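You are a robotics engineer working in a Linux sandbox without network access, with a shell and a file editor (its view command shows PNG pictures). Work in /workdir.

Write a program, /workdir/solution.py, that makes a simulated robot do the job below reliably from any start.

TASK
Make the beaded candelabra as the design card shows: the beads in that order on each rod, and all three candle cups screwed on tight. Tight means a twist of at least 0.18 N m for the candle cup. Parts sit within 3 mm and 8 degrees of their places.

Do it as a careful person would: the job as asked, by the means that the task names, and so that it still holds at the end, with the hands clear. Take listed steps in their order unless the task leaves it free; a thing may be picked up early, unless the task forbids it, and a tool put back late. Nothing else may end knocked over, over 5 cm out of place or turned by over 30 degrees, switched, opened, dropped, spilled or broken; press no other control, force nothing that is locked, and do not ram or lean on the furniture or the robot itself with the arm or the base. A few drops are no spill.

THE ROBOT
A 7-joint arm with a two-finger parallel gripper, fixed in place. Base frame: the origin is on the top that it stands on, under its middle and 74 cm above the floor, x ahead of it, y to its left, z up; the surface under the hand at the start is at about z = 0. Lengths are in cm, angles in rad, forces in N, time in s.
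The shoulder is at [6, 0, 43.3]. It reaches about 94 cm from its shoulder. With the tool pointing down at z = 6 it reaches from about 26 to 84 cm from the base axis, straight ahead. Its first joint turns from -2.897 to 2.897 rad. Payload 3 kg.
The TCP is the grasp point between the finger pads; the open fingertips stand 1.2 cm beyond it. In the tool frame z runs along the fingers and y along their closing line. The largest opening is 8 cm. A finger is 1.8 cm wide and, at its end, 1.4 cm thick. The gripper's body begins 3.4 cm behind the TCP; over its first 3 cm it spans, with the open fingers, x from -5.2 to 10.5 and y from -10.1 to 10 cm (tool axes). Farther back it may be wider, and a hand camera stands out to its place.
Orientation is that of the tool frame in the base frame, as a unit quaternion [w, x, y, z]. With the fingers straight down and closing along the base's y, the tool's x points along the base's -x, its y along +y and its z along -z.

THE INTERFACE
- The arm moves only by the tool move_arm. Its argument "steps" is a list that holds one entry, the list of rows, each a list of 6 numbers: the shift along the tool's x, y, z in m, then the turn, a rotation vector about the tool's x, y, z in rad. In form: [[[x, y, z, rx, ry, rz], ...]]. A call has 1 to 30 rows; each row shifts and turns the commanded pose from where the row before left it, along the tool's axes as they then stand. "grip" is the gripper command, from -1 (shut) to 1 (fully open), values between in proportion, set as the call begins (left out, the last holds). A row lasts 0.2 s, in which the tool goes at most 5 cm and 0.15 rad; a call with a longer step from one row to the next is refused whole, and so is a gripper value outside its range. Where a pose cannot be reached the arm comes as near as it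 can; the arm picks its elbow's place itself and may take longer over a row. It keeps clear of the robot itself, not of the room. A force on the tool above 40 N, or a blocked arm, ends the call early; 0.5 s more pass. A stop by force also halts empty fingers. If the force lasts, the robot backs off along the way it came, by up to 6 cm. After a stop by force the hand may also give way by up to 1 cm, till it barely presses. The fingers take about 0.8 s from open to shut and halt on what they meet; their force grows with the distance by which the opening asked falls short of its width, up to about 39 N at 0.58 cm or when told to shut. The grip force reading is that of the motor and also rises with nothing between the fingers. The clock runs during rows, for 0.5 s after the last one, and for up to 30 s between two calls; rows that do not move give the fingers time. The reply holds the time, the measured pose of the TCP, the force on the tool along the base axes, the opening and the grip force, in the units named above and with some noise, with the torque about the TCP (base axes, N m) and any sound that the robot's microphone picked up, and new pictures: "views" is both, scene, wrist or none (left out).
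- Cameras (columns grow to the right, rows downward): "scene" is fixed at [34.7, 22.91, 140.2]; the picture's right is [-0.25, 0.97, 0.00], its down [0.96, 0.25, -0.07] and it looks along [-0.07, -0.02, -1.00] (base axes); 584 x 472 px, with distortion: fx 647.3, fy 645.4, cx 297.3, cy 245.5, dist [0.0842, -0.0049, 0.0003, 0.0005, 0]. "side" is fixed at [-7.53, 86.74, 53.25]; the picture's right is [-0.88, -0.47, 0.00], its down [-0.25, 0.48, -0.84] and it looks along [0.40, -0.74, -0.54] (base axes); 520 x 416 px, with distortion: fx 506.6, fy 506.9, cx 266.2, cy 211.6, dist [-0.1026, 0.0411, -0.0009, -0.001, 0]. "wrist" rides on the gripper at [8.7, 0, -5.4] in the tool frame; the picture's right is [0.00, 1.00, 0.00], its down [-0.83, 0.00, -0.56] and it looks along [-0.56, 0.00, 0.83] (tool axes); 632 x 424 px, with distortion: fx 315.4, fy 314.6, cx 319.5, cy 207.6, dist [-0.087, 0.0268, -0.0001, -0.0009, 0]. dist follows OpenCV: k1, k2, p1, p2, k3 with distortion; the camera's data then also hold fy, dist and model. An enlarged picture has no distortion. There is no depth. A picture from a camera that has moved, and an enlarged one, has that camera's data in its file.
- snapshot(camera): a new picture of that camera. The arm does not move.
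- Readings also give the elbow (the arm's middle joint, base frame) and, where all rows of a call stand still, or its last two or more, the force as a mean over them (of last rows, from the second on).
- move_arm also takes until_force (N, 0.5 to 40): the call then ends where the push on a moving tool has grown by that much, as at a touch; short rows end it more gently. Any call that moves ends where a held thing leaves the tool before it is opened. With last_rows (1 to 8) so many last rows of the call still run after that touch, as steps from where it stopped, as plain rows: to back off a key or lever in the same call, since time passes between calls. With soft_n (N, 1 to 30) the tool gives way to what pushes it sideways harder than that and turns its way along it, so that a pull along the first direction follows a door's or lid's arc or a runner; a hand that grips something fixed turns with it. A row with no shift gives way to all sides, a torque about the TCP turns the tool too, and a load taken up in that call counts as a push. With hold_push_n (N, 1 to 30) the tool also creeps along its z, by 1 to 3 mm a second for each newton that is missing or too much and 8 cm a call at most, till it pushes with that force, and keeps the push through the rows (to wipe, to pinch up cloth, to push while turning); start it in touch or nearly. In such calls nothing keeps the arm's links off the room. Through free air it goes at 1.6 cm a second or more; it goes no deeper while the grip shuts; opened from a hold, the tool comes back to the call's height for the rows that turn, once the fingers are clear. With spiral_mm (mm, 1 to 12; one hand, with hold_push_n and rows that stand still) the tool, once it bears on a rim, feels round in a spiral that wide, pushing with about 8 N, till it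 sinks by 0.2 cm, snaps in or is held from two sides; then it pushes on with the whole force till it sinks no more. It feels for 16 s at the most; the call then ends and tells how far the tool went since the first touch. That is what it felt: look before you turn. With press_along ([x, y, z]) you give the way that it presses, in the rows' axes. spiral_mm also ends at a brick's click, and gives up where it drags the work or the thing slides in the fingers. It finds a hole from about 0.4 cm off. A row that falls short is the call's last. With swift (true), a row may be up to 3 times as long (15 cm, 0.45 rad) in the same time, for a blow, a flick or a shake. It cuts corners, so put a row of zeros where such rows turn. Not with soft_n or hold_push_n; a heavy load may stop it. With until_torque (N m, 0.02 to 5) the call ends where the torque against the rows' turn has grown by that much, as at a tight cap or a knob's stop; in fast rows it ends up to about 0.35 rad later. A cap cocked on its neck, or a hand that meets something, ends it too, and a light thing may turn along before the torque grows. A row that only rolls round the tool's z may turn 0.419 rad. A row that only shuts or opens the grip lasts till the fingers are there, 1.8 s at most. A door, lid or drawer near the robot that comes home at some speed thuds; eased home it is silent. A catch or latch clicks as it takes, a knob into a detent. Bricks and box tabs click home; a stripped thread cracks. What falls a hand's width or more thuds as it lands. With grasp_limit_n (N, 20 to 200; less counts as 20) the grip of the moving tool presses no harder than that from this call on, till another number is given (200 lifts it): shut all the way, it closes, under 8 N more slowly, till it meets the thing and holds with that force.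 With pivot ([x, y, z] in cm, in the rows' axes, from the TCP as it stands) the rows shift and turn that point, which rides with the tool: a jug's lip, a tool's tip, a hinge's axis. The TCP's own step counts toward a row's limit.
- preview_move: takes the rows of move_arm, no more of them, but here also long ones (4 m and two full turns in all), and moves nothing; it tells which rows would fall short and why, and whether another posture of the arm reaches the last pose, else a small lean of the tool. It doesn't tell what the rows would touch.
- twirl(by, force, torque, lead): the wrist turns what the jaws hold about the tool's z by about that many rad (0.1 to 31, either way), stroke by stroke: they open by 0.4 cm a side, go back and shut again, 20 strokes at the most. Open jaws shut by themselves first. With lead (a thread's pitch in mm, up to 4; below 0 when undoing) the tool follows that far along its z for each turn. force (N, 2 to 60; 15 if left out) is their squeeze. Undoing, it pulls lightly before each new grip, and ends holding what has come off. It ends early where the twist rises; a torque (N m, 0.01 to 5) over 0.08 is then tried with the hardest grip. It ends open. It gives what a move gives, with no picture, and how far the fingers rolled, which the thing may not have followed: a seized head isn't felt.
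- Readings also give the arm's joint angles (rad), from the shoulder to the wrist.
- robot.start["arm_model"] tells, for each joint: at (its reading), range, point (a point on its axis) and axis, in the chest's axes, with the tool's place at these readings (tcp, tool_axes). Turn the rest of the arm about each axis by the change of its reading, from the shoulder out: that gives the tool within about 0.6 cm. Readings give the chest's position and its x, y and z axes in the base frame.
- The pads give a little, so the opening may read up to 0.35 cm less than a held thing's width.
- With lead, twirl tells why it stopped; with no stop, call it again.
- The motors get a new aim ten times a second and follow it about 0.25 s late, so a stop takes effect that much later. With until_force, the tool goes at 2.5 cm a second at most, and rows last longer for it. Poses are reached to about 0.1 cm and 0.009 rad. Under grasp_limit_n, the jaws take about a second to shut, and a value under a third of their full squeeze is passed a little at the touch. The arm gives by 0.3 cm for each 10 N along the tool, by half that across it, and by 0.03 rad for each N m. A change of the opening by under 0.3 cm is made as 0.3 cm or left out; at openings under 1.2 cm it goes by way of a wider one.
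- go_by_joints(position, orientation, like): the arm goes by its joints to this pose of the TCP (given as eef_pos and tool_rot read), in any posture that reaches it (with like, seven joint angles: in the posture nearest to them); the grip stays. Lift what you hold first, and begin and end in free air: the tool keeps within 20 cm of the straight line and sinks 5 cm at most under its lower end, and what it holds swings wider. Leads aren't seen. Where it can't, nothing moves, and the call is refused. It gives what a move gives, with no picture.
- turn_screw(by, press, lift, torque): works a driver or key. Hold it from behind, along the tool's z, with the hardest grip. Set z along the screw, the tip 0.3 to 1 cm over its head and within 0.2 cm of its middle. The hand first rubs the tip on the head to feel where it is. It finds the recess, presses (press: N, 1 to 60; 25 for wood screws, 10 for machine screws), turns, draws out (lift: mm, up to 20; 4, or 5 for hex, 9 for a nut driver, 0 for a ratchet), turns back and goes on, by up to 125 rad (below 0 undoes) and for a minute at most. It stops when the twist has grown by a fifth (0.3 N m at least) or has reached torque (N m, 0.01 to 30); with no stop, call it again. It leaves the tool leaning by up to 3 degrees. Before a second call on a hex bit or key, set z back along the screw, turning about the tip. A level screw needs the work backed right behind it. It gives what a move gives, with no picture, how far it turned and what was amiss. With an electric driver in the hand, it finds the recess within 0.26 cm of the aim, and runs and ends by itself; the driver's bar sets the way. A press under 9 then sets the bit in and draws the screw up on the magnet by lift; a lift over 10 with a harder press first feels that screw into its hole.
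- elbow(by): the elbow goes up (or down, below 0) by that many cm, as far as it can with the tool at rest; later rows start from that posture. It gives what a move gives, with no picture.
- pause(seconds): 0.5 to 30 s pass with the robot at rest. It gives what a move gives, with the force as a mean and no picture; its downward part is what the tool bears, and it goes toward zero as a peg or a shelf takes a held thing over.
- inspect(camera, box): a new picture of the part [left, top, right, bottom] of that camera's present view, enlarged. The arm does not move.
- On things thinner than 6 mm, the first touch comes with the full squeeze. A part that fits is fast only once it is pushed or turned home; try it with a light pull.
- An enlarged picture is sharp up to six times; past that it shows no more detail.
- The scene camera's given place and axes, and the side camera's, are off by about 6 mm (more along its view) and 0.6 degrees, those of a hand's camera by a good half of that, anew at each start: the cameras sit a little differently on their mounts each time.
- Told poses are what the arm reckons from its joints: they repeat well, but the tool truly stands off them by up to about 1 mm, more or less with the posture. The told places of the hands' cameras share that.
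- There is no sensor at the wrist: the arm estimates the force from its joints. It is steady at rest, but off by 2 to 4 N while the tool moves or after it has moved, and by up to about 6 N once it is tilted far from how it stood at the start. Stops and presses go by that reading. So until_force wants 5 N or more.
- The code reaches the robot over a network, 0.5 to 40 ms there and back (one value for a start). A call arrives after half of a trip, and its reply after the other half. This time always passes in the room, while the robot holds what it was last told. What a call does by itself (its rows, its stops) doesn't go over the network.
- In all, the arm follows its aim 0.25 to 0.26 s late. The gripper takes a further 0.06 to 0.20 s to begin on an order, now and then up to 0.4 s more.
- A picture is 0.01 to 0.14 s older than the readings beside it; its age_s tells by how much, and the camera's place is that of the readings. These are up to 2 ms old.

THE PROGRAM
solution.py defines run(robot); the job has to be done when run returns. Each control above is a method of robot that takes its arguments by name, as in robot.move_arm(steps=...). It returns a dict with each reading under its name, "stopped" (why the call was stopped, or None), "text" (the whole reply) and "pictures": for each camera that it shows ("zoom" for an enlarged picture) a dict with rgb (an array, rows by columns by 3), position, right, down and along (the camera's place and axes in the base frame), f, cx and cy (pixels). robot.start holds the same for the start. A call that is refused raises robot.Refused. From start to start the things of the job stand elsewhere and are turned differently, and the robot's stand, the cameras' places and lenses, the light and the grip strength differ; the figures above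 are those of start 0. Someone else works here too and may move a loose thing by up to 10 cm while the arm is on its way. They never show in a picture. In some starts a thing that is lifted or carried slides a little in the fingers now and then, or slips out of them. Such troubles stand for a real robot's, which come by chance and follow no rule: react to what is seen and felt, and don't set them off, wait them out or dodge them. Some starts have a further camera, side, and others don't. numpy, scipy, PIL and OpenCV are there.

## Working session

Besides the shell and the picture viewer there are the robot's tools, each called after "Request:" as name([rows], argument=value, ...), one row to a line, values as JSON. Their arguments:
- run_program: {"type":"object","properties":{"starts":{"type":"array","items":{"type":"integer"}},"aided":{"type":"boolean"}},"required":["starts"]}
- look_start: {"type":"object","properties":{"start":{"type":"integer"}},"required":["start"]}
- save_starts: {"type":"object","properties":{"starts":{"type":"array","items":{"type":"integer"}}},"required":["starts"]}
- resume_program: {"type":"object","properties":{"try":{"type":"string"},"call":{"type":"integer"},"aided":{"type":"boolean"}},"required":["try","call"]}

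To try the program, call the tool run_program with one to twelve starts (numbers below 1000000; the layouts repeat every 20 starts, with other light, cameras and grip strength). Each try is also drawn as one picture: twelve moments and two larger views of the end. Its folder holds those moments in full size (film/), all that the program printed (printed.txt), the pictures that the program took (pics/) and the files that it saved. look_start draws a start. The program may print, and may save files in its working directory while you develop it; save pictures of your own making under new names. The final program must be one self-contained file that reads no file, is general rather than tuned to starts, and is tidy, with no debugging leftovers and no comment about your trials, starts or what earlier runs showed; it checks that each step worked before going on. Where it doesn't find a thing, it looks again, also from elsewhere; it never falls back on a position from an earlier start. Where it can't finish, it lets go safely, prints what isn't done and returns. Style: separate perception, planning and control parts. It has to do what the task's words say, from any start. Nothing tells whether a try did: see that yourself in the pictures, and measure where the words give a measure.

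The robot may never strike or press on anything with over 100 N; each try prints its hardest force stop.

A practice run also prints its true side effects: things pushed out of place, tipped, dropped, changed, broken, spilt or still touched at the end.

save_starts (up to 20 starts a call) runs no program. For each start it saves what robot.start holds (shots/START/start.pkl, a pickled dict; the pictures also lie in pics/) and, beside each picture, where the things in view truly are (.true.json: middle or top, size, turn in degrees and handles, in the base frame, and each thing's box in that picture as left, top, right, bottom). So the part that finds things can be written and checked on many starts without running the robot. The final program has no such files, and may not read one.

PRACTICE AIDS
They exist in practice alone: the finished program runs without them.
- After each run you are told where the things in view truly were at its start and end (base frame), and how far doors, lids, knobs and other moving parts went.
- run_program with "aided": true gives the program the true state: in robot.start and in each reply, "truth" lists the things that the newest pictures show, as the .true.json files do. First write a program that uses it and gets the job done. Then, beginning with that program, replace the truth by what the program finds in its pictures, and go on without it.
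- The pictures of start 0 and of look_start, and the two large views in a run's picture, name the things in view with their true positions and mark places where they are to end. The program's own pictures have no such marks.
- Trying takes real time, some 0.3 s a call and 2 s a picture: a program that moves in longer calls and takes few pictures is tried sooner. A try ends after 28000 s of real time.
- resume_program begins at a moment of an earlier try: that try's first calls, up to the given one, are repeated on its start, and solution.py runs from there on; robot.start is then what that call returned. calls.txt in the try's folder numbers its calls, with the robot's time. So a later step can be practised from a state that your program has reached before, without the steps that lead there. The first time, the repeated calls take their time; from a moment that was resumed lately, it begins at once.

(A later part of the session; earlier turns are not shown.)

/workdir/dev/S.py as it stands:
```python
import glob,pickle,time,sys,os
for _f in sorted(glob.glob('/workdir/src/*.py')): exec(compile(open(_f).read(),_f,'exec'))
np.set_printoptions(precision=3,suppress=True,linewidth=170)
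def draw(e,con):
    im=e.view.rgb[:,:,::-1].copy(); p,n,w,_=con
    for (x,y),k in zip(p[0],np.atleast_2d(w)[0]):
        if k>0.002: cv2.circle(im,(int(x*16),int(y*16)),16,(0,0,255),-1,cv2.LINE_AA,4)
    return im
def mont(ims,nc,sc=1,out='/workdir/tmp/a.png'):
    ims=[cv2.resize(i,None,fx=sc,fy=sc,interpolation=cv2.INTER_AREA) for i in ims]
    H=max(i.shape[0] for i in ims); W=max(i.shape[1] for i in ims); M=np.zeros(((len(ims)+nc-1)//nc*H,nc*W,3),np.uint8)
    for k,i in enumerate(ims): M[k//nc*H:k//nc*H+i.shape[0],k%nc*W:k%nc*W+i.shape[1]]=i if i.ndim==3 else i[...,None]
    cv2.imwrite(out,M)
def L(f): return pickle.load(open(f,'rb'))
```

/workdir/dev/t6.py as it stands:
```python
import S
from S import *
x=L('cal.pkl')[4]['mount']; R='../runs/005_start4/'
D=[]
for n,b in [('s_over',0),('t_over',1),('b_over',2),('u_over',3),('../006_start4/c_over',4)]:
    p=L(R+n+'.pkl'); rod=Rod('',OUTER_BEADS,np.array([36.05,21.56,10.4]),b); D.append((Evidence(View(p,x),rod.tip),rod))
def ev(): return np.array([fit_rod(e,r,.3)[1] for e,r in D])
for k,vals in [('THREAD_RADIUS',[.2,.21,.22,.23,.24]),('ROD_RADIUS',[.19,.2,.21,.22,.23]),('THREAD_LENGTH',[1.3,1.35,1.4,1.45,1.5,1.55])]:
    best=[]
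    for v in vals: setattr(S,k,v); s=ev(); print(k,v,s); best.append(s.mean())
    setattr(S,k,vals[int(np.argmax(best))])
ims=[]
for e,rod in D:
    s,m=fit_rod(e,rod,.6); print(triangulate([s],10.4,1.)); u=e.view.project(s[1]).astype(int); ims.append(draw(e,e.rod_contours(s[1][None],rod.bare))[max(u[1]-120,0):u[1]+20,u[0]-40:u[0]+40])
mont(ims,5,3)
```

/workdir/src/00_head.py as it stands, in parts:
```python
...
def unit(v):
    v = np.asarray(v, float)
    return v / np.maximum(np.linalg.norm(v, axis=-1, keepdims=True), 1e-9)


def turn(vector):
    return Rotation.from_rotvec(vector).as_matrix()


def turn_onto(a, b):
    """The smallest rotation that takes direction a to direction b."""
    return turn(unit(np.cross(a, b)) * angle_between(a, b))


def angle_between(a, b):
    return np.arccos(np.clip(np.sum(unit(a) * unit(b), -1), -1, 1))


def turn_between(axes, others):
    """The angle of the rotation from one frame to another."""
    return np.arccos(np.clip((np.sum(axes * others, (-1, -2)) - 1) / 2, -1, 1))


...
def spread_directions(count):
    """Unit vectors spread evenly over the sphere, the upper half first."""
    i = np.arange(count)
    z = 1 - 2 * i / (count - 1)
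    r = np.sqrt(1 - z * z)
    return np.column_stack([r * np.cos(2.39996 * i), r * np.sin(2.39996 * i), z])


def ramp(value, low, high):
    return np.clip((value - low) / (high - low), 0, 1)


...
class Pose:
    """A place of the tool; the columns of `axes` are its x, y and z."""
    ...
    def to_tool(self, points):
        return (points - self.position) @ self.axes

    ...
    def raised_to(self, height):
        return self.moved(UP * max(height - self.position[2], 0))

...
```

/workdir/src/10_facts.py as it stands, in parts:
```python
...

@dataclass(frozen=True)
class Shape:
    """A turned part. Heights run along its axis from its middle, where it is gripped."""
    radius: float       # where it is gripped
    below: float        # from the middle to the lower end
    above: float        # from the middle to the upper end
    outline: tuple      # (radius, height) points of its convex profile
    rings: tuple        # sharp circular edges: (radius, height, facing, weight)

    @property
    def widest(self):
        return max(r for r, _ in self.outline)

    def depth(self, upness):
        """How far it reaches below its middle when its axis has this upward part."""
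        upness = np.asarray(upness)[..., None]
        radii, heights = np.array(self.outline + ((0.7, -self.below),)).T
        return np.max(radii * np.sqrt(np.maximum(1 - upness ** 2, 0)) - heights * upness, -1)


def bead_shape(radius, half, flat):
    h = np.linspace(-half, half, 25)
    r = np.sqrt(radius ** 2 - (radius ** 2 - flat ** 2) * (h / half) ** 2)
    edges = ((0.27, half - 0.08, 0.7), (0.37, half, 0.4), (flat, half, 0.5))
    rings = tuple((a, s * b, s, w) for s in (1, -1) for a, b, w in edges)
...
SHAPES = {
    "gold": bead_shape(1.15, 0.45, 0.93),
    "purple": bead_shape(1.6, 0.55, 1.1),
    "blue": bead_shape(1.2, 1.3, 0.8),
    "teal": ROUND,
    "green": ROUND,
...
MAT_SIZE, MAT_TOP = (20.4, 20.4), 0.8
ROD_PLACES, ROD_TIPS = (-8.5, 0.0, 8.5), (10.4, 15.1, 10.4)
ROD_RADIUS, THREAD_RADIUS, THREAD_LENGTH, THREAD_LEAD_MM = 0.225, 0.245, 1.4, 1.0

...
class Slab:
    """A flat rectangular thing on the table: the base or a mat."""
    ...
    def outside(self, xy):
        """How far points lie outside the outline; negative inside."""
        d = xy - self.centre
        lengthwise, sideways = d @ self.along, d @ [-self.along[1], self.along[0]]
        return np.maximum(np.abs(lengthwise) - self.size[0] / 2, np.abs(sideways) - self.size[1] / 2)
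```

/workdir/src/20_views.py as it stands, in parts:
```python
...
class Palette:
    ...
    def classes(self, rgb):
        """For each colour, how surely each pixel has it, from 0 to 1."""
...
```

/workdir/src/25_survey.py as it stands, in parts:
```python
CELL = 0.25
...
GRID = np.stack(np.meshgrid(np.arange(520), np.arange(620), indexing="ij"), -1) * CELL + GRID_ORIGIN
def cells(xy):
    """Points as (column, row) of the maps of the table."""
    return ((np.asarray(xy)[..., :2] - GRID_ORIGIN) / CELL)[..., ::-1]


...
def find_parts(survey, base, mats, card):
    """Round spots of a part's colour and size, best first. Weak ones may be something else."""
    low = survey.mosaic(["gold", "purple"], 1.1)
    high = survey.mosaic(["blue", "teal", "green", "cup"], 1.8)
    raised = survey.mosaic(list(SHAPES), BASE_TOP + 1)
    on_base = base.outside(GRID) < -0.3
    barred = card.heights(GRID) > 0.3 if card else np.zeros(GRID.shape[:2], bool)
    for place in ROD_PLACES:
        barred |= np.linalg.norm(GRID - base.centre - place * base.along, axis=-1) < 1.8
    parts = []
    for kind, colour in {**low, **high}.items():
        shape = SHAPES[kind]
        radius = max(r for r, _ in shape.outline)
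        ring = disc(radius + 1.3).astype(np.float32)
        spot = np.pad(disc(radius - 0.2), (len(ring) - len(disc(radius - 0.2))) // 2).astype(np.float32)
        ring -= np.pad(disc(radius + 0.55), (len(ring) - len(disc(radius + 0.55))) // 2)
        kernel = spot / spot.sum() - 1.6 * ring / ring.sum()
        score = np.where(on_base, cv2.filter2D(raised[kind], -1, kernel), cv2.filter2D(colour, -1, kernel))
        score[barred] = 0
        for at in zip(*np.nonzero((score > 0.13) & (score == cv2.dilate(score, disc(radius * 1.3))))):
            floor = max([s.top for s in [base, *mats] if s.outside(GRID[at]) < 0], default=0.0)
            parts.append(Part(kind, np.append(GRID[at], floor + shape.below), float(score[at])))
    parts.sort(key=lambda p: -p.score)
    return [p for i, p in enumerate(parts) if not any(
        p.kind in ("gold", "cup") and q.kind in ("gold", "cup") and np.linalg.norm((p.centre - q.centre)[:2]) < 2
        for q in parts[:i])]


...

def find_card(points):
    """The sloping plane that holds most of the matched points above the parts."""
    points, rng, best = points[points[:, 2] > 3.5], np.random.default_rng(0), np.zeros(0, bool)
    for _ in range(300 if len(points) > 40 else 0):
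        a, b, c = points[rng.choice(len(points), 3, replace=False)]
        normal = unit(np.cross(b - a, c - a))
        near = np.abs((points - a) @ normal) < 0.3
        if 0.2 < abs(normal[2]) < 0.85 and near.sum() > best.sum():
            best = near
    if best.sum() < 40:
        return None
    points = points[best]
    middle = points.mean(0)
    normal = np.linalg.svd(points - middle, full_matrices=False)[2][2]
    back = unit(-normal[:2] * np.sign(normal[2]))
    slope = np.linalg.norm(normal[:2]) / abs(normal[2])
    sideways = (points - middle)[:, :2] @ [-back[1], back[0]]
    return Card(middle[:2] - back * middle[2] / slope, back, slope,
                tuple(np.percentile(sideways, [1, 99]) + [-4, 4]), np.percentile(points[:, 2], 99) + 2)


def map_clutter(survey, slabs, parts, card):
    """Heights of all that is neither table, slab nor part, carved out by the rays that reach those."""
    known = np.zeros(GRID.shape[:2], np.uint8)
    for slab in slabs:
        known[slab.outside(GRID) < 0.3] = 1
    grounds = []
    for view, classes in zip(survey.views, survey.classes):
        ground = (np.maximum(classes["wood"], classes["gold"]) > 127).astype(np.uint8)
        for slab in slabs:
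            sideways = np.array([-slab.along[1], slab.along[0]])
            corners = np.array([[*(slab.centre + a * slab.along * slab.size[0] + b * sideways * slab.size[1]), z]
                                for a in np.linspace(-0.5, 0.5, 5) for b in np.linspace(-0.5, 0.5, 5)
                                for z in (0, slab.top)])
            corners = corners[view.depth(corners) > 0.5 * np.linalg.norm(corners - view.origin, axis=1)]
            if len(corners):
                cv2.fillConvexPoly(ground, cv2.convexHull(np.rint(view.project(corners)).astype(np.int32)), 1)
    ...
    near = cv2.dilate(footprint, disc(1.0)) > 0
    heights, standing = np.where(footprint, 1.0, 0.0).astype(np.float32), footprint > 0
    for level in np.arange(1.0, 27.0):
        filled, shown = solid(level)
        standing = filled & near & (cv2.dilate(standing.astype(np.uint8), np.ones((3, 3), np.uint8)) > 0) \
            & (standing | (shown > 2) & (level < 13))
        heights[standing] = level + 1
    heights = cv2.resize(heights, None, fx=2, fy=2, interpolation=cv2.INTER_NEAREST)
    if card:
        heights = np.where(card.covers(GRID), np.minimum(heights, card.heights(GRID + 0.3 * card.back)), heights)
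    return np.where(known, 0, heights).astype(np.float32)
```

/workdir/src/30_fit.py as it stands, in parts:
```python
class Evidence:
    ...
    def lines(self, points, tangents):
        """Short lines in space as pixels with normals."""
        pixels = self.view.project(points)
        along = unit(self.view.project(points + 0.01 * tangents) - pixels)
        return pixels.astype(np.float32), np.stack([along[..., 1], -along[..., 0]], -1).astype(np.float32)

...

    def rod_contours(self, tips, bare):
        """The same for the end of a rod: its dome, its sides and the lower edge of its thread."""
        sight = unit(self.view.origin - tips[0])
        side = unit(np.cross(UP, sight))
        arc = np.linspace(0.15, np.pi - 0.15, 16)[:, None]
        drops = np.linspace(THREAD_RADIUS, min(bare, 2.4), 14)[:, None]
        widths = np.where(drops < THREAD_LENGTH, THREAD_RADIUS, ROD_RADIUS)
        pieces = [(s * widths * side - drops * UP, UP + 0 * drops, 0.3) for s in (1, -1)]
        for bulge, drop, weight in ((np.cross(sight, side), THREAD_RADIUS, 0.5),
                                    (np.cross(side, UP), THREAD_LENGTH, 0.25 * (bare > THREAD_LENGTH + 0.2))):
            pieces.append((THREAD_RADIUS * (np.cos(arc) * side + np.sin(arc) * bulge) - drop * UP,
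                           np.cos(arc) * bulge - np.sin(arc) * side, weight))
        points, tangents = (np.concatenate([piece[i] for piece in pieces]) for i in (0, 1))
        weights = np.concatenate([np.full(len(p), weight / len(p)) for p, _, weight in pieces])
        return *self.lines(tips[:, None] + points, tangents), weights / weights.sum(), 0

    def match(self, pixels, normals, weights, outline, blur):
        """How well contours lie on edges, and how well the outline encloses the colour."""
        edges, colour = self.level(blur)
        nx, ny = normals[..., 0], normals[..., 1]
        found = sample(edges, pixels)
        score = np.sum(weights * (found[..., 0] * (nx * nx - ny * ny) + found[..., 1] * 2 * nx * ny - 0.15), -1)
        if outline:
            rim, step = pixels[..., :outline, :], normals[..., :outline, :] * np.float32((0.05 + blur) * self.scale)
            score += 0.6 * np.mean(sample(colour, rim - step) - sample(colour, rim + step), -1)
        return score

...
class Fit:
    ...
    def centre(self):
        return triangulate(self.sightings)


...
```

View /workdir/tmp/a.png

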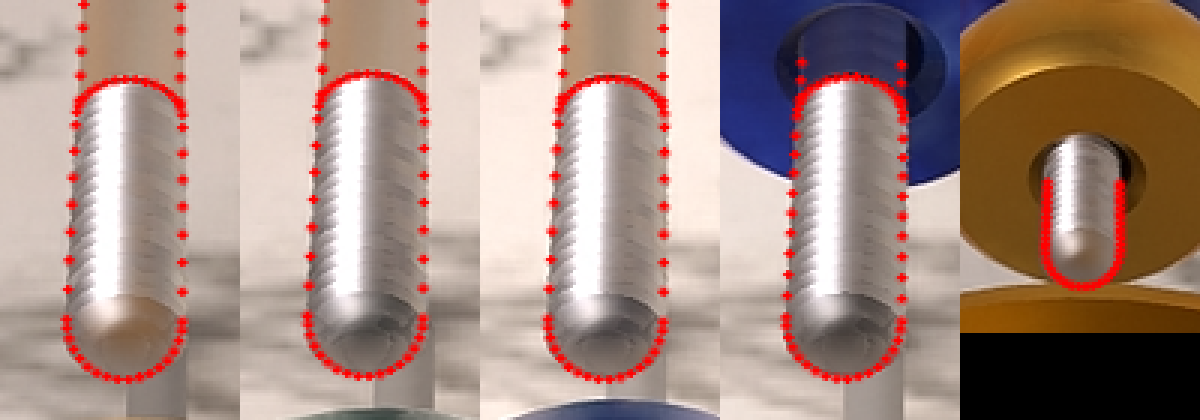

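```bash
cd /workdir; python3 - <<'E'
s=open('src/30_fit.py').read()
a=s.index('    def rod_contours'); b=s.index('    def match')
s=s[:a]+'''    def rod_contours(self, tips, bare):
        """The same for the end of a rod: its dome, its sides and both edges of its thread."""
        sight = unit(self.view.origin - tips[0])
        side = unit(np.cross(UP, sight))
        toward, arc = np.cross(side, UP), np.linspace(0.15, np.pi - 0.15, 16)[:, None]
        drops = np.linspace(DOME_RADIUS, min(bare, 2.4), 14)[:, None]
        pieces = [(s * ROD_RADIUS * side - drops * UP, UP + 0 * drops, 0.3) for s in (1, -1)]
        for bulge, radius, drop, weight in ((np.cross(sight, side), DOME_RADIUS, DOME_RADIUS, 0.4),
                                            (toward, R2, THREAD_SPAN[0], 0.25),
                                            (toward, ROD_RADIUS, THREAD_SPAN[1], 0.25 * (bare > 1.6))):
            pieces.append((radius * (np.cos(arc) * side + np.sin(arc) * bulge) - drop * UP,
                           np.cos(arc) * bulge - np.sin(arc) * side, weight))
        points, tangents = (np.concatenate([piece[i] for piece in pieces]) for i in (0, 1))
        weights = np.concatenate([np.full(len(p), weight / len(p)) for p, _, weight in pieces])
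        return *self.lines(tips[:, None] + points, tangents), weights / weights.sum(), 0

'''+s[b:]
open('src/30_fit.py','w').write(s)
s=open('src/10_facts.py').read()
s=s.replace("ROD_RADIUS, THREAD_RADIUS, THREAD_LENGTH, THREAD_LEAD_MM = 0.225, 0.245, 1.4, 1.0","ROD_RADIUS, DOME_RADIUS = 0.235, 0.22\nTHREAD_SPAN, THREAD_LEAD_MM = (0.2, 1.45), 1.0\nR2=0.22")
open('src/10_facts.py','w').write(s)
s=open('dev/t6.py').read()
s=s.replace("[('THREAD_RADIUS',[.2,.21,.22,.23,.24]),('ROD_RADIUS',[.19,.2,.21,.22,.23]),('THREAD_LENGTH',[1.3,1.35,1.4,1.45,1.5,1.55])]","[('THREAD_SPAN',[(a,b) for a in (.1,.15,.2,.25) for b in (1.4,1.45,1.5)]),('DOME_RADIUS',[.18,.2,.22,.24]),('R2',[.19,.21,.23]),('ROD_RADIUS',[.225,.235,.245,.255]),('THREAD_SPAN',[(a,b) for a in (.15,.18,.21) for b in (1.41,1.44,1.47)])]").replace("print(k,v,s);","print(k,v,s.mean().round(3),end='; ');")
open('dev/t6.py','w').write(s)
E
cd dev; python3 t6.py
```

```text
THREAD_SPAN (0.1, 1.4) 0.277; THREAD_SPAN (0.1, 1.45) 0.307; THREAD_SPAN (0.1, 1.5) 0.303; THREAD_SPAN (0.15, 1.4) 0.295; THREAD_SPAN (0.15, 1.45) 0.314; THREAD_SPAN (0.15, 1.5) 0.305; THREAD_SPAN (0.2, 1.4) 0.302; THREAD_SPAN (0.2, 1.45) 0.344; THREAD_SPAN (0.2, 1.5) 0.337; THREAD_SPAN (0.25, 1.4) 0.276; THREAD_SPAN (0.25, 1.45) 0.32; THREAD_SPAN (0.25, 1.5) 0.318; DOME_RADIUS 0.18 0.307; DOME_RADIUS 0.2 0.327; DOME_RADIUS 0.22 0.344; DOME_RADIUS 0.24 0.365; R2 0.19 0.346; R2 0.21 0.364; R2 0.23 0.362; ROD_RADIUS 0.225 0.344; ROD_RADIUS 0.235 0.364; ROD_RADIUS 0.245 0.42; ROD_RADIUS 0.255 0.409; THREAD_SPAN (0.15, 1.41) 0.377; THREAD_SPAN (0.15, 1.44) 0.384; THREAD_SPAN (0.15, 1.47) 0.38; THREAD_SPAN (0.18, 1.41) 0.404; THREAD_SPAN (0.18, 1.44) 0.412; THREAD_SPAN (0.18, 1.47) 0.406; THREAD_SPAN (0.21, 1.41) 0.406; THREAD_SPAN (0.21, 1.44) 0.42; THREAD_SPAN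 (0.21, 1.47) 0.416; [36.079 21.43  10.4  ]
[36.066 21.408 10.4  ]
[36.086 21.427 10.4  ]
[36.066 21.446 10.4  ]
[36.073 21.461 10.4  ]
```

View /workdir/tmp/a.png

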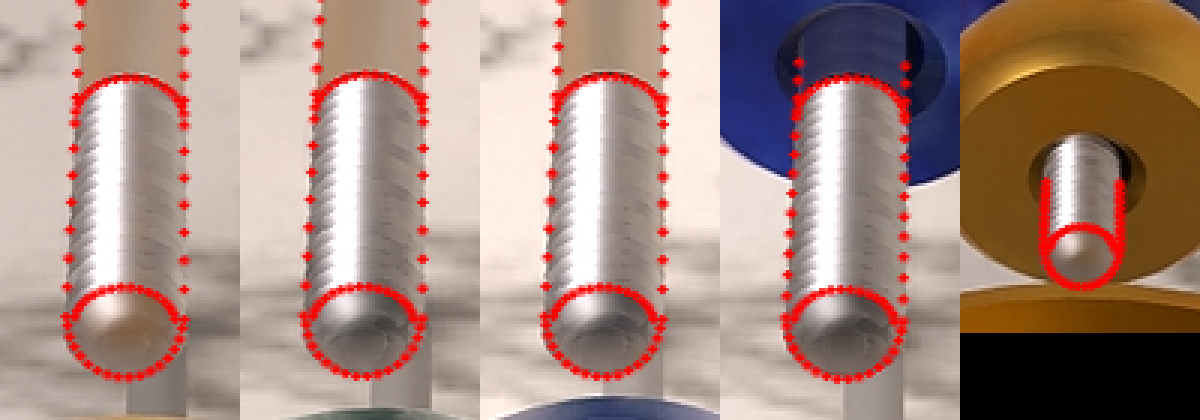

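```bash
cd /workdir; python3 - <<'E'
s=open('src/10_facts.py').read()
s=s.replace("ROD_RADIUS, DOME_RADIUS = 0.235, 0.22\nTHREAD_SPAN, THREAD_LEAD_MM = (0.2, 1.45), 1.0\nR2=0.22","ROD_RADIUS, DOME_RADIUS = 0.247, 0.23\nTHREAD_END, THREAD_LEAD_MM = 1.45, 1.0")
open('src/10_facts.py','w').write(s)
s=open('src/30_fit.py').read()
s=s.replace("(toward, R2, THREAD_SPAN[0], 0.25)","(toward, DOME_RADIUS, DOME_RADIUS, 0.2)").replace("THREAD_SPAN[1]","THREAD_END")
open('src/30_fit.py','w').write(s)

s=open('src/25_survey.py').read()
s=s.replace("radius = max(r for r, _ in shape.outline)","radius = shape.widest")
a=s.index('@dataclass\nclass Card'); b=s.index('def find_card')
s=s[:a]+'''@dataclass
class Card:
    """The leaning design card: a point of its foot, its level axes, its slope and its extent."""
    foot: np.ndarray
    back: np.ndarray
    slope: float
    sides: tuple
    top: float

    def beside(self, xy):
        """How far points lie beyond the card's left or right edge; negative between them."""
        sideways = (xy - self.foot) @ [-self.back[1], self.back[0]]
        return np.maximum(self.sides[0] - sideways, sideways - self.sides[1])

    def covers(self, xy, ahead=0.0):
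        """Whether points lie under or behind the card, or up to so far ahead of it."""
        return (self.beside(xy) < 0) & ((xy - self.foot) @ self.back > -ahead)

    def distance(self, points):
        face = (points[..., 2] - (points[..., :2] - self.foot) @ self.back * self.slope) / np.hypot(1, self.slope)
        return np.maximum(np.maximum(face, points[..., 2] - self.top), self.beside(points[..., :2]))


'''+s[b:]
s=s.replace("barred = card.heights(GRID) > 0.3 if card else","barred = card.covers(GRID, -0.2) if card else")
s=s.replace('''        ground = (np.maximum(classes["wood"], classes["gold"]) > 127).astype(np.uint8)''','''        ground = (np.maximum(classes["wood"], classes["gold"]) > 127).astype(np.uint8)''')
s=s.replace('''    if card:
        heights = np.where(card.covers(GRID), np.minimum(heights, card.heights(GRID + 0.3 * card.back)), heights)
    return np.where(known, 0, heights).astype(np.float32)
''','''    return np.where(known, 0, heights).astype(np.float32)
''')
s=s.replace('''    known = np.zeros(GRID.shape[:2], np.uint8)
    for slab in slabs:
        known[slab.outside(GRID) < 0.3] = 1
''','''    known = (STAND.outside(GRID) < 7) | np.any([slab.outside(GRID) < 0.3 for slab in slabs], 0)
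    if card:
        known |= card.covers(GRID, 3.5) & ~card.covers(GRID, -card.top / card.slope)
''')
s=s.replace("tuple(np.percentile(sideways, [1, 99]) + [-4, 4]), np.percentile(points[:, 2], 99) + 2)","tuple(np.percentile(sideways, [1, 99]) + [-4, 4]), max(np.percentile(points[:, 2], 99) + 3, 26))")
open('src/25_survey.py','w').write(s)
s=open('src/10_facts.py').read()
s=s.rstrip()+'''


STAND = Slab(np.array([-10.0, 4.2]), 0.0, (50.0, 35.4), 10.2)      # the plate that the arm stands on


'''
open('src/10_facts.py','w').write(s)
E
cat > src/40_arm_model.py <<'E'
# ======================================================================================
# Planning
# ======================================================================================

SHOULDER = np.array([6.0, 0.0, 43.3])
UPPER_ARM, FOREARM, ELBOW_OFFSET, WRIST_OFFSET, HAND_LENGTH = 31.6, 38.4, 8.25, 8.8, 20.7
JOINT_LOW = np.array([-2.862, -1.728, -2.862, 0.105, -2.862, -0.576, -3.648])
JOINT_HIGH = np.array([2.862, 1.728, 2.862, 3.037, 2.862, 3.124, 2.077])
COLUMN_RADIUS, LINK_RADIUS = 8.5, 6.5
DOWN = np.diag([-1.0, 1.0, -1.0])
TOOL_X, TOOL_Y, TOOL_Z = np.eye(3)
FINGER_REACH = 1.15


def forward_kinematics(joints):
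    """For rows of joint angles: the tool's positions and axes, the elbows and the wrists."""
    steps = [turn(np.outer(joints[:, i], TOOL_Y if i % 2 else TOOL_Z)) for i in range(7)]
    upper = steps[0] @ steps[1] @ steps[2]
    elbows = SHOULDER + upper @ [ELBOW_OFFSET, 0, UPPER_ARM]
    fore = upper @ steps[3]
    wrists = elbows + fore @ [-ELBOW_OFFSET, 0, FOREARM]
    hand = fore @ steps[4] @ steps[5]
    return wrists + hand @ [-WRIST_OFFSET, 0, HAND_LENGTH], hand @ steps[6], elbows, wrists


def inverse_kinematics(pose, count=120):
    """Rows of joint angles that reach a pose, for evenly spread angles of the last joint."""
    q7 = np.linspace(JOINT_LOW[6], JOINT_HIGH[6], count)
    x6, z6 = np.outer(np.cos(q7), pose.axes[:, 0]) - np.outer(np.sin(q7), pose.axes[:, 1]), pose.axes[:, 2]
    y6 = np.cross(z6, x6)
    wrist = pose.position - HAND_LENGTH * z6 + WRIST_OFFSET * x6 - SHOULDER
    upper, fore = np.hypot(UPPER_ARM, ELBOW_OFFSET), np.hypot(FOREARM, ELBOW_OFFSET)
    rows = []
    with np.errstate(invalid="ignore", divide="ignore"):
        q4 = (np.arccos((np.sum(wrist ** 2, 1) - upper ** 2 - fore ** 2) / (2 * upper * fore))
              + np.arctan2(ELBOW_OFFSET, UPPER_ARM) + np.arctan2(ELBOW_OFFSET, FOREARM))
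        wrist_x = ELBOW_OFFSET * (np.cos(q4) - 1) - UPPER_ARM * np.sin(q4)
        wrist_z = ELBOW_OFFSET * np.sin(q4) + UPPER_ARM * np.cos(q4) + FOREARM
        a, b = wrist @ z6, -np.sum(wrist * x6, 1)
        for branch in (1, -1):
            q6 = (np.arctan2(b, a) + branch * np.arccos(wrist_z / np.hypot(a, b)) + 1.8) % (2 * np.pi) - 1.8
            z5 = np.outer(np.cos(q6), z6) - np.sin(q6)[:, None] * x6
            x5, x4 = np.cross(y6, z5), (wrist - wrist_z[:, None] * z5) / wrist_x[:, None]
            y4 = np.cross(z5, x4)
            q5 = np.arctan2(np.sum(x5 * y4, 1), np.sum(x5 * x4, 1))
            z3 = np.cos(q4)[:, None] * z5 - np.sin(q4)[:, None] * x4
            for lean in (1, -1):
                q1 = np.arctan2(lean * z3[:, 1], lean * z3[:, 0])
                y2 = np.column_stack([-np.sin(q1), np.cos(q1), 0 * q1])
                q3 = np.arctan2(-np.sum(y4 * np.cross(y2, z3), 1), np.sum(y4 * y2, 1))
                rows.append(np.column_stack([q1, lean * np.arccos(z3[:, 2]), q3, q4, q5, q6, q7]))
        rows = np.concatenate(rows)
        return rows[np.all((rows > JOINT_LOW) & (rows < JOINT_HIGH), 1)]


def box_points(low, high, step):
    """Points on the faces of a box."""
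    ranges = [np.linspace(a, b, int(np.ceil((b - a) / step)) + 1) for a, b in zip(low, high)]
    points = np.stack(np.meshgrid(*ranges), -1).reshape(-1, 3)
    return points[np.any(np.isclose(points, low) | np.isclose(points, high), 1)]


def hand_body():
    """Points on the gripper's body, its camera and the last link, in the tool frame."""
    boxes = (((-3.2, -10.2, -10.5), (3.2, 10.2, -3.4)), ((-5.2, -1.7, -9.5), (-3.2, 1.7, -4.2)),
             ((7.0, -1.7, -9.0), (11.6, 1.7, -4.4)), ((3.2, -1.0, -11.5), (8.5, 1.0, -5.5)),
             ((-4.0, 4.0, -16.0), (4.0, 8.8, -11.0)))
    link = [(4.7 * np.cos(a), 4.7 * np.sin(a), z) for a in np.arange(0, 6.2, 0.35) for z in np.arange(-26, -10, 2.2)]
    return np.concatenate([box_points(low, high, 1.45) for low, high in boxes] + [link])


@lru_cache(None)
def finger_points(opening):
    one = np.concatenate([box_points((-0.9, 0, -1.0), (0.9, 1.4, FINGER_REACH), 0.72),
                          box_points((-1.05, 0, -3.4), (1.05, 2.4, -1.4), 1.2)]) + TOOL_Y * opening / 2
    return np.concatenate([one, one * [1, -1, 1]])


BODY_POINTS = hand_body()


E
cat > src/45_world.py <<'E'
def prism_distance(sideways, above):
    """The distance to an upright prism, from those to its wall and to its top."""
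    return np.where((sideways > 0) & (above > 0), np.hypot(sideways, above), np.maximum(sideways, above))


class World:
    """All that stands on the table, and how far points in space are from it."""
    FAR = 4.0       # greater distances are not told apart

    def __init__(self, base, mats, card, clutter, parts, rods):
        self.base, self.mats, self.card, self.parts, self.rods = base, mats, card, parts, rods
        levels = [np.minimum(cv2.distanceTransform((clutter <= z).astype(np.uint8), cv2.DIST_L2, 5) * CELL, self.FAR)
                  for z in range(32)]
        self.clutter = np.array([np.min([np.hypot(levels[z - k], max(k - 1, 0)) for k in range(min(z, 4) + 1)], 0)
                                 for z in range(32)], np.float16)

    def floor(self, xy, margin=0.0):
        """The height of the table, a mat or the base under points."""
        return np.max([slab.top * (slab.outside(xy[..., :2]) < margin) for slab in (self.base, *self.mats)], 0)

    def pillars(self, without):
        """The rods with their loads, the loose parts and the arm's column as (place, radius, top)."""
        yield SHOULDER[:2], COLUMN_RADIUS, 52.0
        cup = SHAPES["cup"]
        for rod in self.rods:
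            if rod is not without:
                seat = rod.seat(rod.beads)[2]
                yield rod.tip[:2], 1.55 if rod.beads else 0.0, seat
                if rod.has_cup:
                    yield rod.tip[:2], cup.widest, seat + 1.3
                    yield rod.tip[:2], cup.radius, seat + cup.below + cup.above
                yield rod.tip[:2], 0.75, rod.tip[2]
        for part in self.parts:
            if part is not without:
                shape = SHAPES[part.kind]
                yield part.centre[:2], shape.widest, part.centre[2] + shape.above + 0.2

    def distance(self, points, without=None):
        """The distance of points from all but the table, the mats and one rod or part."""
        xy, z = points[..., :2], points[..., 2]
        column, row = np.moveaxis(np.rint(cells(xy)).astype(int), -1, 0)
        nearest = self.clutter[np.clip(z, 0, 31).astype(int), np.clip(row, 0, GRID.shape[0] - 1),
                               np.clip(column, 0, GRID.shape[1] - 1)].astype(np.float32)
        for slab in (self.base, STAND):
            nearest = np.minimum(nearest, prism_distance(slab.outside(xy), z - slab.top))
        if self.card:
            nearest = np.minimum(nearest, self.card.distance(points))
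        for place, radius, top in self.pillars(without):
            near = z < top + self.FAR
            near[near] = np.abs(xy[near] - place).max(-1) < radius + self.FAR
            sideways = np.linalg.norm(xy[near] - place, axis=-1) - radius
            nearest[near] = np.minimum(nearest[near], prism_distance(sideways, z[near] - top))
        return nearest

    def clearances(self, positions, axes, opening, target=None):
        """For poses of the hand: the room round its body, round its fingers and under them."""
        body, fingers = (positions[:, None] + points @ np.swapaxes(axes, 1, 2)
                         for points in (BODY_POINTS, finger_points(round(opening, 1))))
        return (np.minimum(self.distance(body), body[..., 2] - self.floor(body, 0.5)).min(1),
                self.distance(fingers, target).min(1), (fingers[..., 2] - self.floor(fingers, 0.05)).min(1))

    def link_clearances(self, joints):
        """For rows of joint angles: the room round the forearm and the wrist."""
        positions, axes, elbows, wrists = forward_kinematics(joints)
        centres = np.stack([(elbows + wrists) / 2, wrists, positions - HAND_LENGTH * axes[..., 2]], 1)
        points = (centres[:, :, None] + LINK_RADIUS * spread_directions(26)).reshape(len(joints), -1, 3)
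        return np.minimum(self.distance(points), points[..., 2] - MAT_TOP).min(1)

    @property
    def transit_height(self):
        """The height of the TCP at which the hand and its load pass over the candelabra."""
        return ROD_TIPS[1] + 4 + 2.5 * self.rods[1].has_cup


E
cat > src/50_plans.py <<'E'
THREADING_PITCH = np.radians(40)        # the most that the tool may lean while it threads a bead
CUP_PITCH = np.radians(5)
OPENING_MARGIN = 0.45


@dataclass
class Hold:
    """How a part sits between the fingers, in the tool frame. The axis points toward the wrist."""
    kind: str
    centre: np.ndarray
    axis: np.ndarray

    @property
    def threadable(self):
        limit = CUP_PITCH if self.kind == "cup" else THREADING_PITCH
        return angle_between(self.axis, -TOOL_Z) < limit + 0.05 and abs(self.axis[1]) < 0.35

    @property
    def mouth(self):
        """The lower end of its hole."""
        return self.centre - SHAPES[self.kind].below * self.axis

    @staticmethod
    def of(kind, pose, centre, axis):
        axis = axis @ pose.axes
        return Hold(kind, pose.to_tool(centre), -axis if kind != "cup" and axis[2] > 0 else axis)


@dataclass
class Plan:
    """A pose to come down to from above, and the joint angles with which to set out."""
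    pose: Pose
    joints: np.ndarray
    cost: float


def crowding(room, least, ample):
    """A cost that grows from nothing at ample room and is infinite below the least."""
    return np.where(room < least, np.inf, 3 * ramp(room, ample, least) ** 2)


def hand_costs(world, positions, axes, opening, target):
    body, fingers, below = world.clearances(positions, axes, opening, target)
    return crowding(body, 0.3, 2.2) + crowding(fingers, 0.08, 0.9) + 0.2 * crowding(below, 0.1, 0.5)


def posture_costs(world, joints):
    """How awkward rows of joint angles are."""
    margin = np.minimum(joints - JOINT_LOW, JOINT_HIGH - joints)
    elbows = forward_kinematics(joints)[2]
    return (crowding(margin, 0.03, np.array([0.3, 0.3, 0.3, 0.2, 0.3, 0.25, 0.4])).sum(1) / 2
            + crowding(world.link_clearances(joints), -0.5, 3.5) + crowding(elbows[:, 2], 35, 55)
            + 0.25 * np.abs(joints[:, 2]) + 0.2 * np.abs(joints[:, 4]))


def choose_posture(world, pose, now, height=0.0):
    """The best joint angles above a pose from which the arm can sink to it, and their cost."""
    low, high = inverse_kinematics(pose), inverse_kinematics(pose.raised_to(max(height, world.transit_height)))
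    if not len(low) or not len(high):
        return None, np.inf
    change = np.abs(high[:, None] - low)[..., [0, 2, 4, 5, 6]].sum(-1)
    costs = np.min(posture_costs(world, low) + 0.2 * change + np.where(change > 3.5, np.inf, 0), 1)
    costs += 0.5 * posture_costs(world, high) + 0.04 * np.abs(high - now).sum(1)
    return high[np.argmin(costs)], costs.min()


def best_plan(world, positions, axes, costs, opening, target, now, refused=(), height=0.0):
    """The cheapest of many poses, counting the room for the hand and the posture of the arm."""
    for pose in refused:
        costs = np.where(turn_between(axes, pose.axes) < 0.3, costs + 6, costs)
    order = np.argsort(costs)
    best, postures = Plan(None, None, np.inf), {}
    for batch in np.array_split(order, np.arange(200, len(order), 200)):
        if costs[batch[0]] > best.cost - 0.5:
            break
        totals = costs[batch] + hand_costs(world, positions[batch], axes[batch], opening, target)
        for i in np.argsort(totals):
            if not totals[i] < best.cost - 0.5:
                break
            pose = Pose(positions[batch[i]], axes[batch[i]])
            key = np.rint(np.append(pose.axes * 8, pose.position / 3)).astype(int).tobytes()
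            if key not in postures:
                postures[key] = choose_posture(world, pose, now, height)
            joints, cost = postures[key]
            if totals[i] + cost < best.cost:
                best = Plan(pose, joints, totals[i] + cost)
    return best if best.pose else None


def grasp_frames(part):
    """Tool axes that close on a part across its hole or, where it lies on its side, any way."""
    level = unit(np.cross(part.axis, UP)) if part.axis[2] < 0.9995 else TOOL_X
    spin = np.radians(np.arange(0, 360, 5))
    closing = turn(np.outer(spin, part.axis)) @ level
    if part.kind in ("teal", "green") and part.axis[2] < 0.9:
        closing = np.concatenate([closing, turn(np.outer(spin[::2], UP)) @ level])
    if part.kind == "blue" and part.axis[2] < 0.35:
        closing = np.concatenate([closing, [part.axis, -part.axis]])
    closing = closing[np.abs(closing[:, 2]) < 0.45]
    steepest = unit(closing * closing[:, 2:] - UP)
    along_hole = np.arctan2(np.cross(steepest, closing) @ part.axis, -steepest @ part.axis)
    leans = np.column_stack([np.tile(np.radians(np.arange(-55, 56, 5)), (len(closing), 1)), along_hole])[..., None]
    z = np.cos(leans) * steepest[:, None] + np.sin(leans) * np.cross(closing, steepest)[:, None]
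    y = np.broadcast_to(closing[:, None], z.shape)
    frames = np.stack([np.cross(y, z), y, z], -1).reshape(-1, 3, 3)
    return frames[frames[:, 2, 2] < -0.5]


def grasp_opening(kind):
    return 2 * (max(SHAPES[kind].radius, SHAPES[kind].above) + OPENING_MARGIN)


def plan_grasp(world, part, now, refused=(), like=None):
    """The best way to grip a part: at best along its hole, so that it can be threaded at once."""
    shape, axes = SHAPES[part.kind], grasp_frames(part)
    held = part.axis @ axes
    if part.kind != "cup":
        held *= -np.sign(held[:, 2:] + 1e-9)
    pitch, skew = np.arctan2(held[:, 0], -held[:, 2]), np.abs(held[:, 1])
    limit = CUP_PITCH if part.kind == "cup" else THREADING_PITCH
    direct = (np.abs(pitch) < limit) & (skew < 0.1)
    rights_itself = (pitch > np.radians(-42)) & (pitch < np.radians(66)) & (skew < 0.25)
    costs = np.where(direct, 0, np.where(rights_itself, 4, 9)) + 5 * np.minimum(pitch ** 2, 0.5)
    costs += 1.5 * (1 + axes[:, 2, 2]) + 8 * axes[:, 2, 1] ** 2
    if like:
        costs += np.minimum(4 * turn_between(axes, like.axes), 1.5)
    if part.kind == "cup":
        contacts = np.array([[0, 0, 0.6]])
        costs[np.abs(pitch) > 0.55] = np.inf
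    else:
        depths = [d for d in (0.35, 0.6, 0.75, 0.85) if d + shape.above > 1.25]
        contacts = np.array([[x, 0, z] for x in (0, -0.3, 0.3, -0.55, 0.55) for z in depths])
    positions = part.centre - np.einsum("nij,cj->nci", axes, contacts)
    costs = costs[:, None] + 6 * contacts[:, 0] ** 2 + 0.6 * (contacts[:, 2] - contacts[:, 2].min())
    return best_plan(world, positions.reshape(-1, 3), np.repeat(axes, len(contacts), 0), costs.ravel(),
                     grasp_opening(part.kind), part, now, refused)


def upright_frames(hold, step):
    """Tool axes, all the way round, with which a held part stands upright."""
    return turn(np.outer(np.radians(np.arange(0, 360, step)), UP)) @ DOWN @ turn_onto(hold.axis, -TOOL_Z)


def plan_threading(world, rod, hold, now, refused=()):
    """The pose in which to let go of a part on a rod."""
    deepest = min(rod.bare - 0.15, 2.6) if hold.kind != "cup" else rod.bare
    depths = np.array([d for d in (deepest, 1.8, 1.1) if d <= deepest])
    axes = upright_frames(hold, 7.5)
    positions = (rod.tip - axes @ hold.mouth)[:, None] - depths[:, None] * UP
    costs = np.tile(0.6 * (deepest - depths), len(axes))
    return best_plan(world, positions.reshape(-1, 3), np.repeat(axes, len(depths), 0), costs,
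                     grasp_opening(hold.kind), rod, now, refused, rod.tip[2] + 9)


def free_spots(world, near, count):
    """Level places with room round them, the best first."""
    xy = GRID[::8, ::8].reshape(-1, 2)
    xy = xy[world.floor(xy, 3.0) == world.floor(xy, -3.0)]
    spots = np.column_stack([xy, world.floor(xy)])
    ring = np.concatenate([r * spread_directions(24)[:12] for r in (1.0, 4.0, 8.0)]) + UP
    reach = np.linalg.norm(xy - SHOULDER[:2], axis=1)
    costs = (3 * np.mean(ramp(world.distance(spots[:, None] + ring), 4, 0), 1) + 3 * ramp(np.abs(reach - 44), 8, 30)
             + crowding(world.distance(spots + UP), 3.0, 4.0) + 0.015 * np.linalg.norm(xy - near[:2], axis=1)
             + 0.7 * (spots[:, 2] == 0) + 9 * (spots[:, 2] > MAT_TOP))
    chosen = []
    while len(chosen) < count and costs.min() < np.inf:
        chosen.append((spots[np.argmin(costs)], costs.min()))
        costs[np.linalg.norm(spots - chosen[-1][0], axis=1) < 5] = np.inf
    return chosen


def plan_set_down(world, hold, near, now, refused=()):
    """The pose in which to put a part on a free spot, so that it stands upright if it can."""
    leans = DOWN @ turn(np.outer(np.radians(np.arange(-30, 56, 2.5)), TOOL_Y) * [1, -1, 1])
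    frames = np.concatenate([(turn(np.outer(np.radians(np.arange(0, 360, 15)), UP))[:, None] @ leans).reshape(-1, 3, 3),
                             upright_frames(hold, 15)])
    upness = (frames @ hold.axis)[:, 2]
    tilt = np.arccos(np.minimum(upness if hold.kind == "cup" else np.abs(upness), 1))
    costs = np.where(tilt < 0.38, 25 * tilt ** 2, 9 + 4 * np.abs(np.pi / 2 - tilt)) + (1 + frames[:, 2, 2])
    fingertips = (finger_points(3.0) @ np.swapaxes(frames, 1, 2))[..., 2].min(1)
    offsets = -frames @ hold.centre
    offsets[:, 2] = np.maximum(offsets[:, 2] + SHAPES[hold.kind].depth(upness), 0.12 - fingertips)
    spots = free_spots(world, near, 6)
    if not spots:
        return None
    return best_plan(world, np.concatenate([spot + offsets for spot, _ in spots]), np.tile(frames, (len(spots), 1, 1)),
                     np.concatenate([costs + cost for _, cost in spots]), grasp_opening(hold.kind), None, now, refused)


def path_clearance(world, positions, axes):
    """The least room that the hand and a load in it have along a path."""
    body, fingers, below = world.clearances(positions, axes, 4.0)
    return min(body.min(), fingers.min(), below.min(), world.distance(positions + 2 * axes[..., 2]).min())


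def nearest_posture(pose, like):
    joints = inverse_kinematics(pose, 240)
    return joints[np.argmin(np.sum((joints - like) ** 2, 1))] if len(joints) else None


def plan_transit(world, start, now, goal, joints):
    """The poses above start and goal between which the joints can turn straight, and the goal's angles."""
    best = None
    for height in world.transit_height + np.array([0, 3, 6, 10, 14, 18]):
        ends = start.raised_to(height), goal.raised_to(height)
        first, last = nearest_posture(ends[0], now), nearest_posture(ends[1], joints)
        if first is None or last is None:
            continue
        path = np.linspace(first, last, 30)
        positions, axes, _, _ = forward_kinematics(path)
        over_base = world.base.outside(positions[:, :2]) < 18
        room = min(path_clearance(world, positions, axes), world.link_clearances(path).min() + 2.5,
                   np.min(positions[over_base, 2] - world.transit_height + 3.5, initial=9))
        if best is None or room > best[0] + 0.3:
            best = room, *ends, last
        if room > 2.4:
            break
    return best[1:] if best else (start.raised_to(world.transit_height), goal, joints)


def survey_poses():
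    """Two arcs of places from which the hand camera sees the whole table."""
    arcs = [(a, 22, 0, 14) for a in range(-80, 101, 15)] + [(a, 46, np.pi, 19) for a in range(100, -81, -20)]
    for azimuth, reach, facing, pitch in arcs:
        heading = turn(UP * np.radians(azimuth))
        axes = heading @ turn(UP * facing) @ turn(TOOL_Y * np.radians(pitch)) @ DOWN
        yield Pose(SHOULDER + heading @ [reach, 0, -1.3] - axes @ CAMERA_PLACE, axes)


E
python3 - <<'E'
s=open('/workdir/src/40_arm_model.py').read()
s=s.replace("FINGER_REACH = 1.15\n","FINGER_REACH = 1.15\nCAMERA_PLACE = np.array([8.7, 0.0, -5.4])\n")
open('/workdir/src/40_arm_model.py','w').write(s)
E
```

```text
(no output)
```

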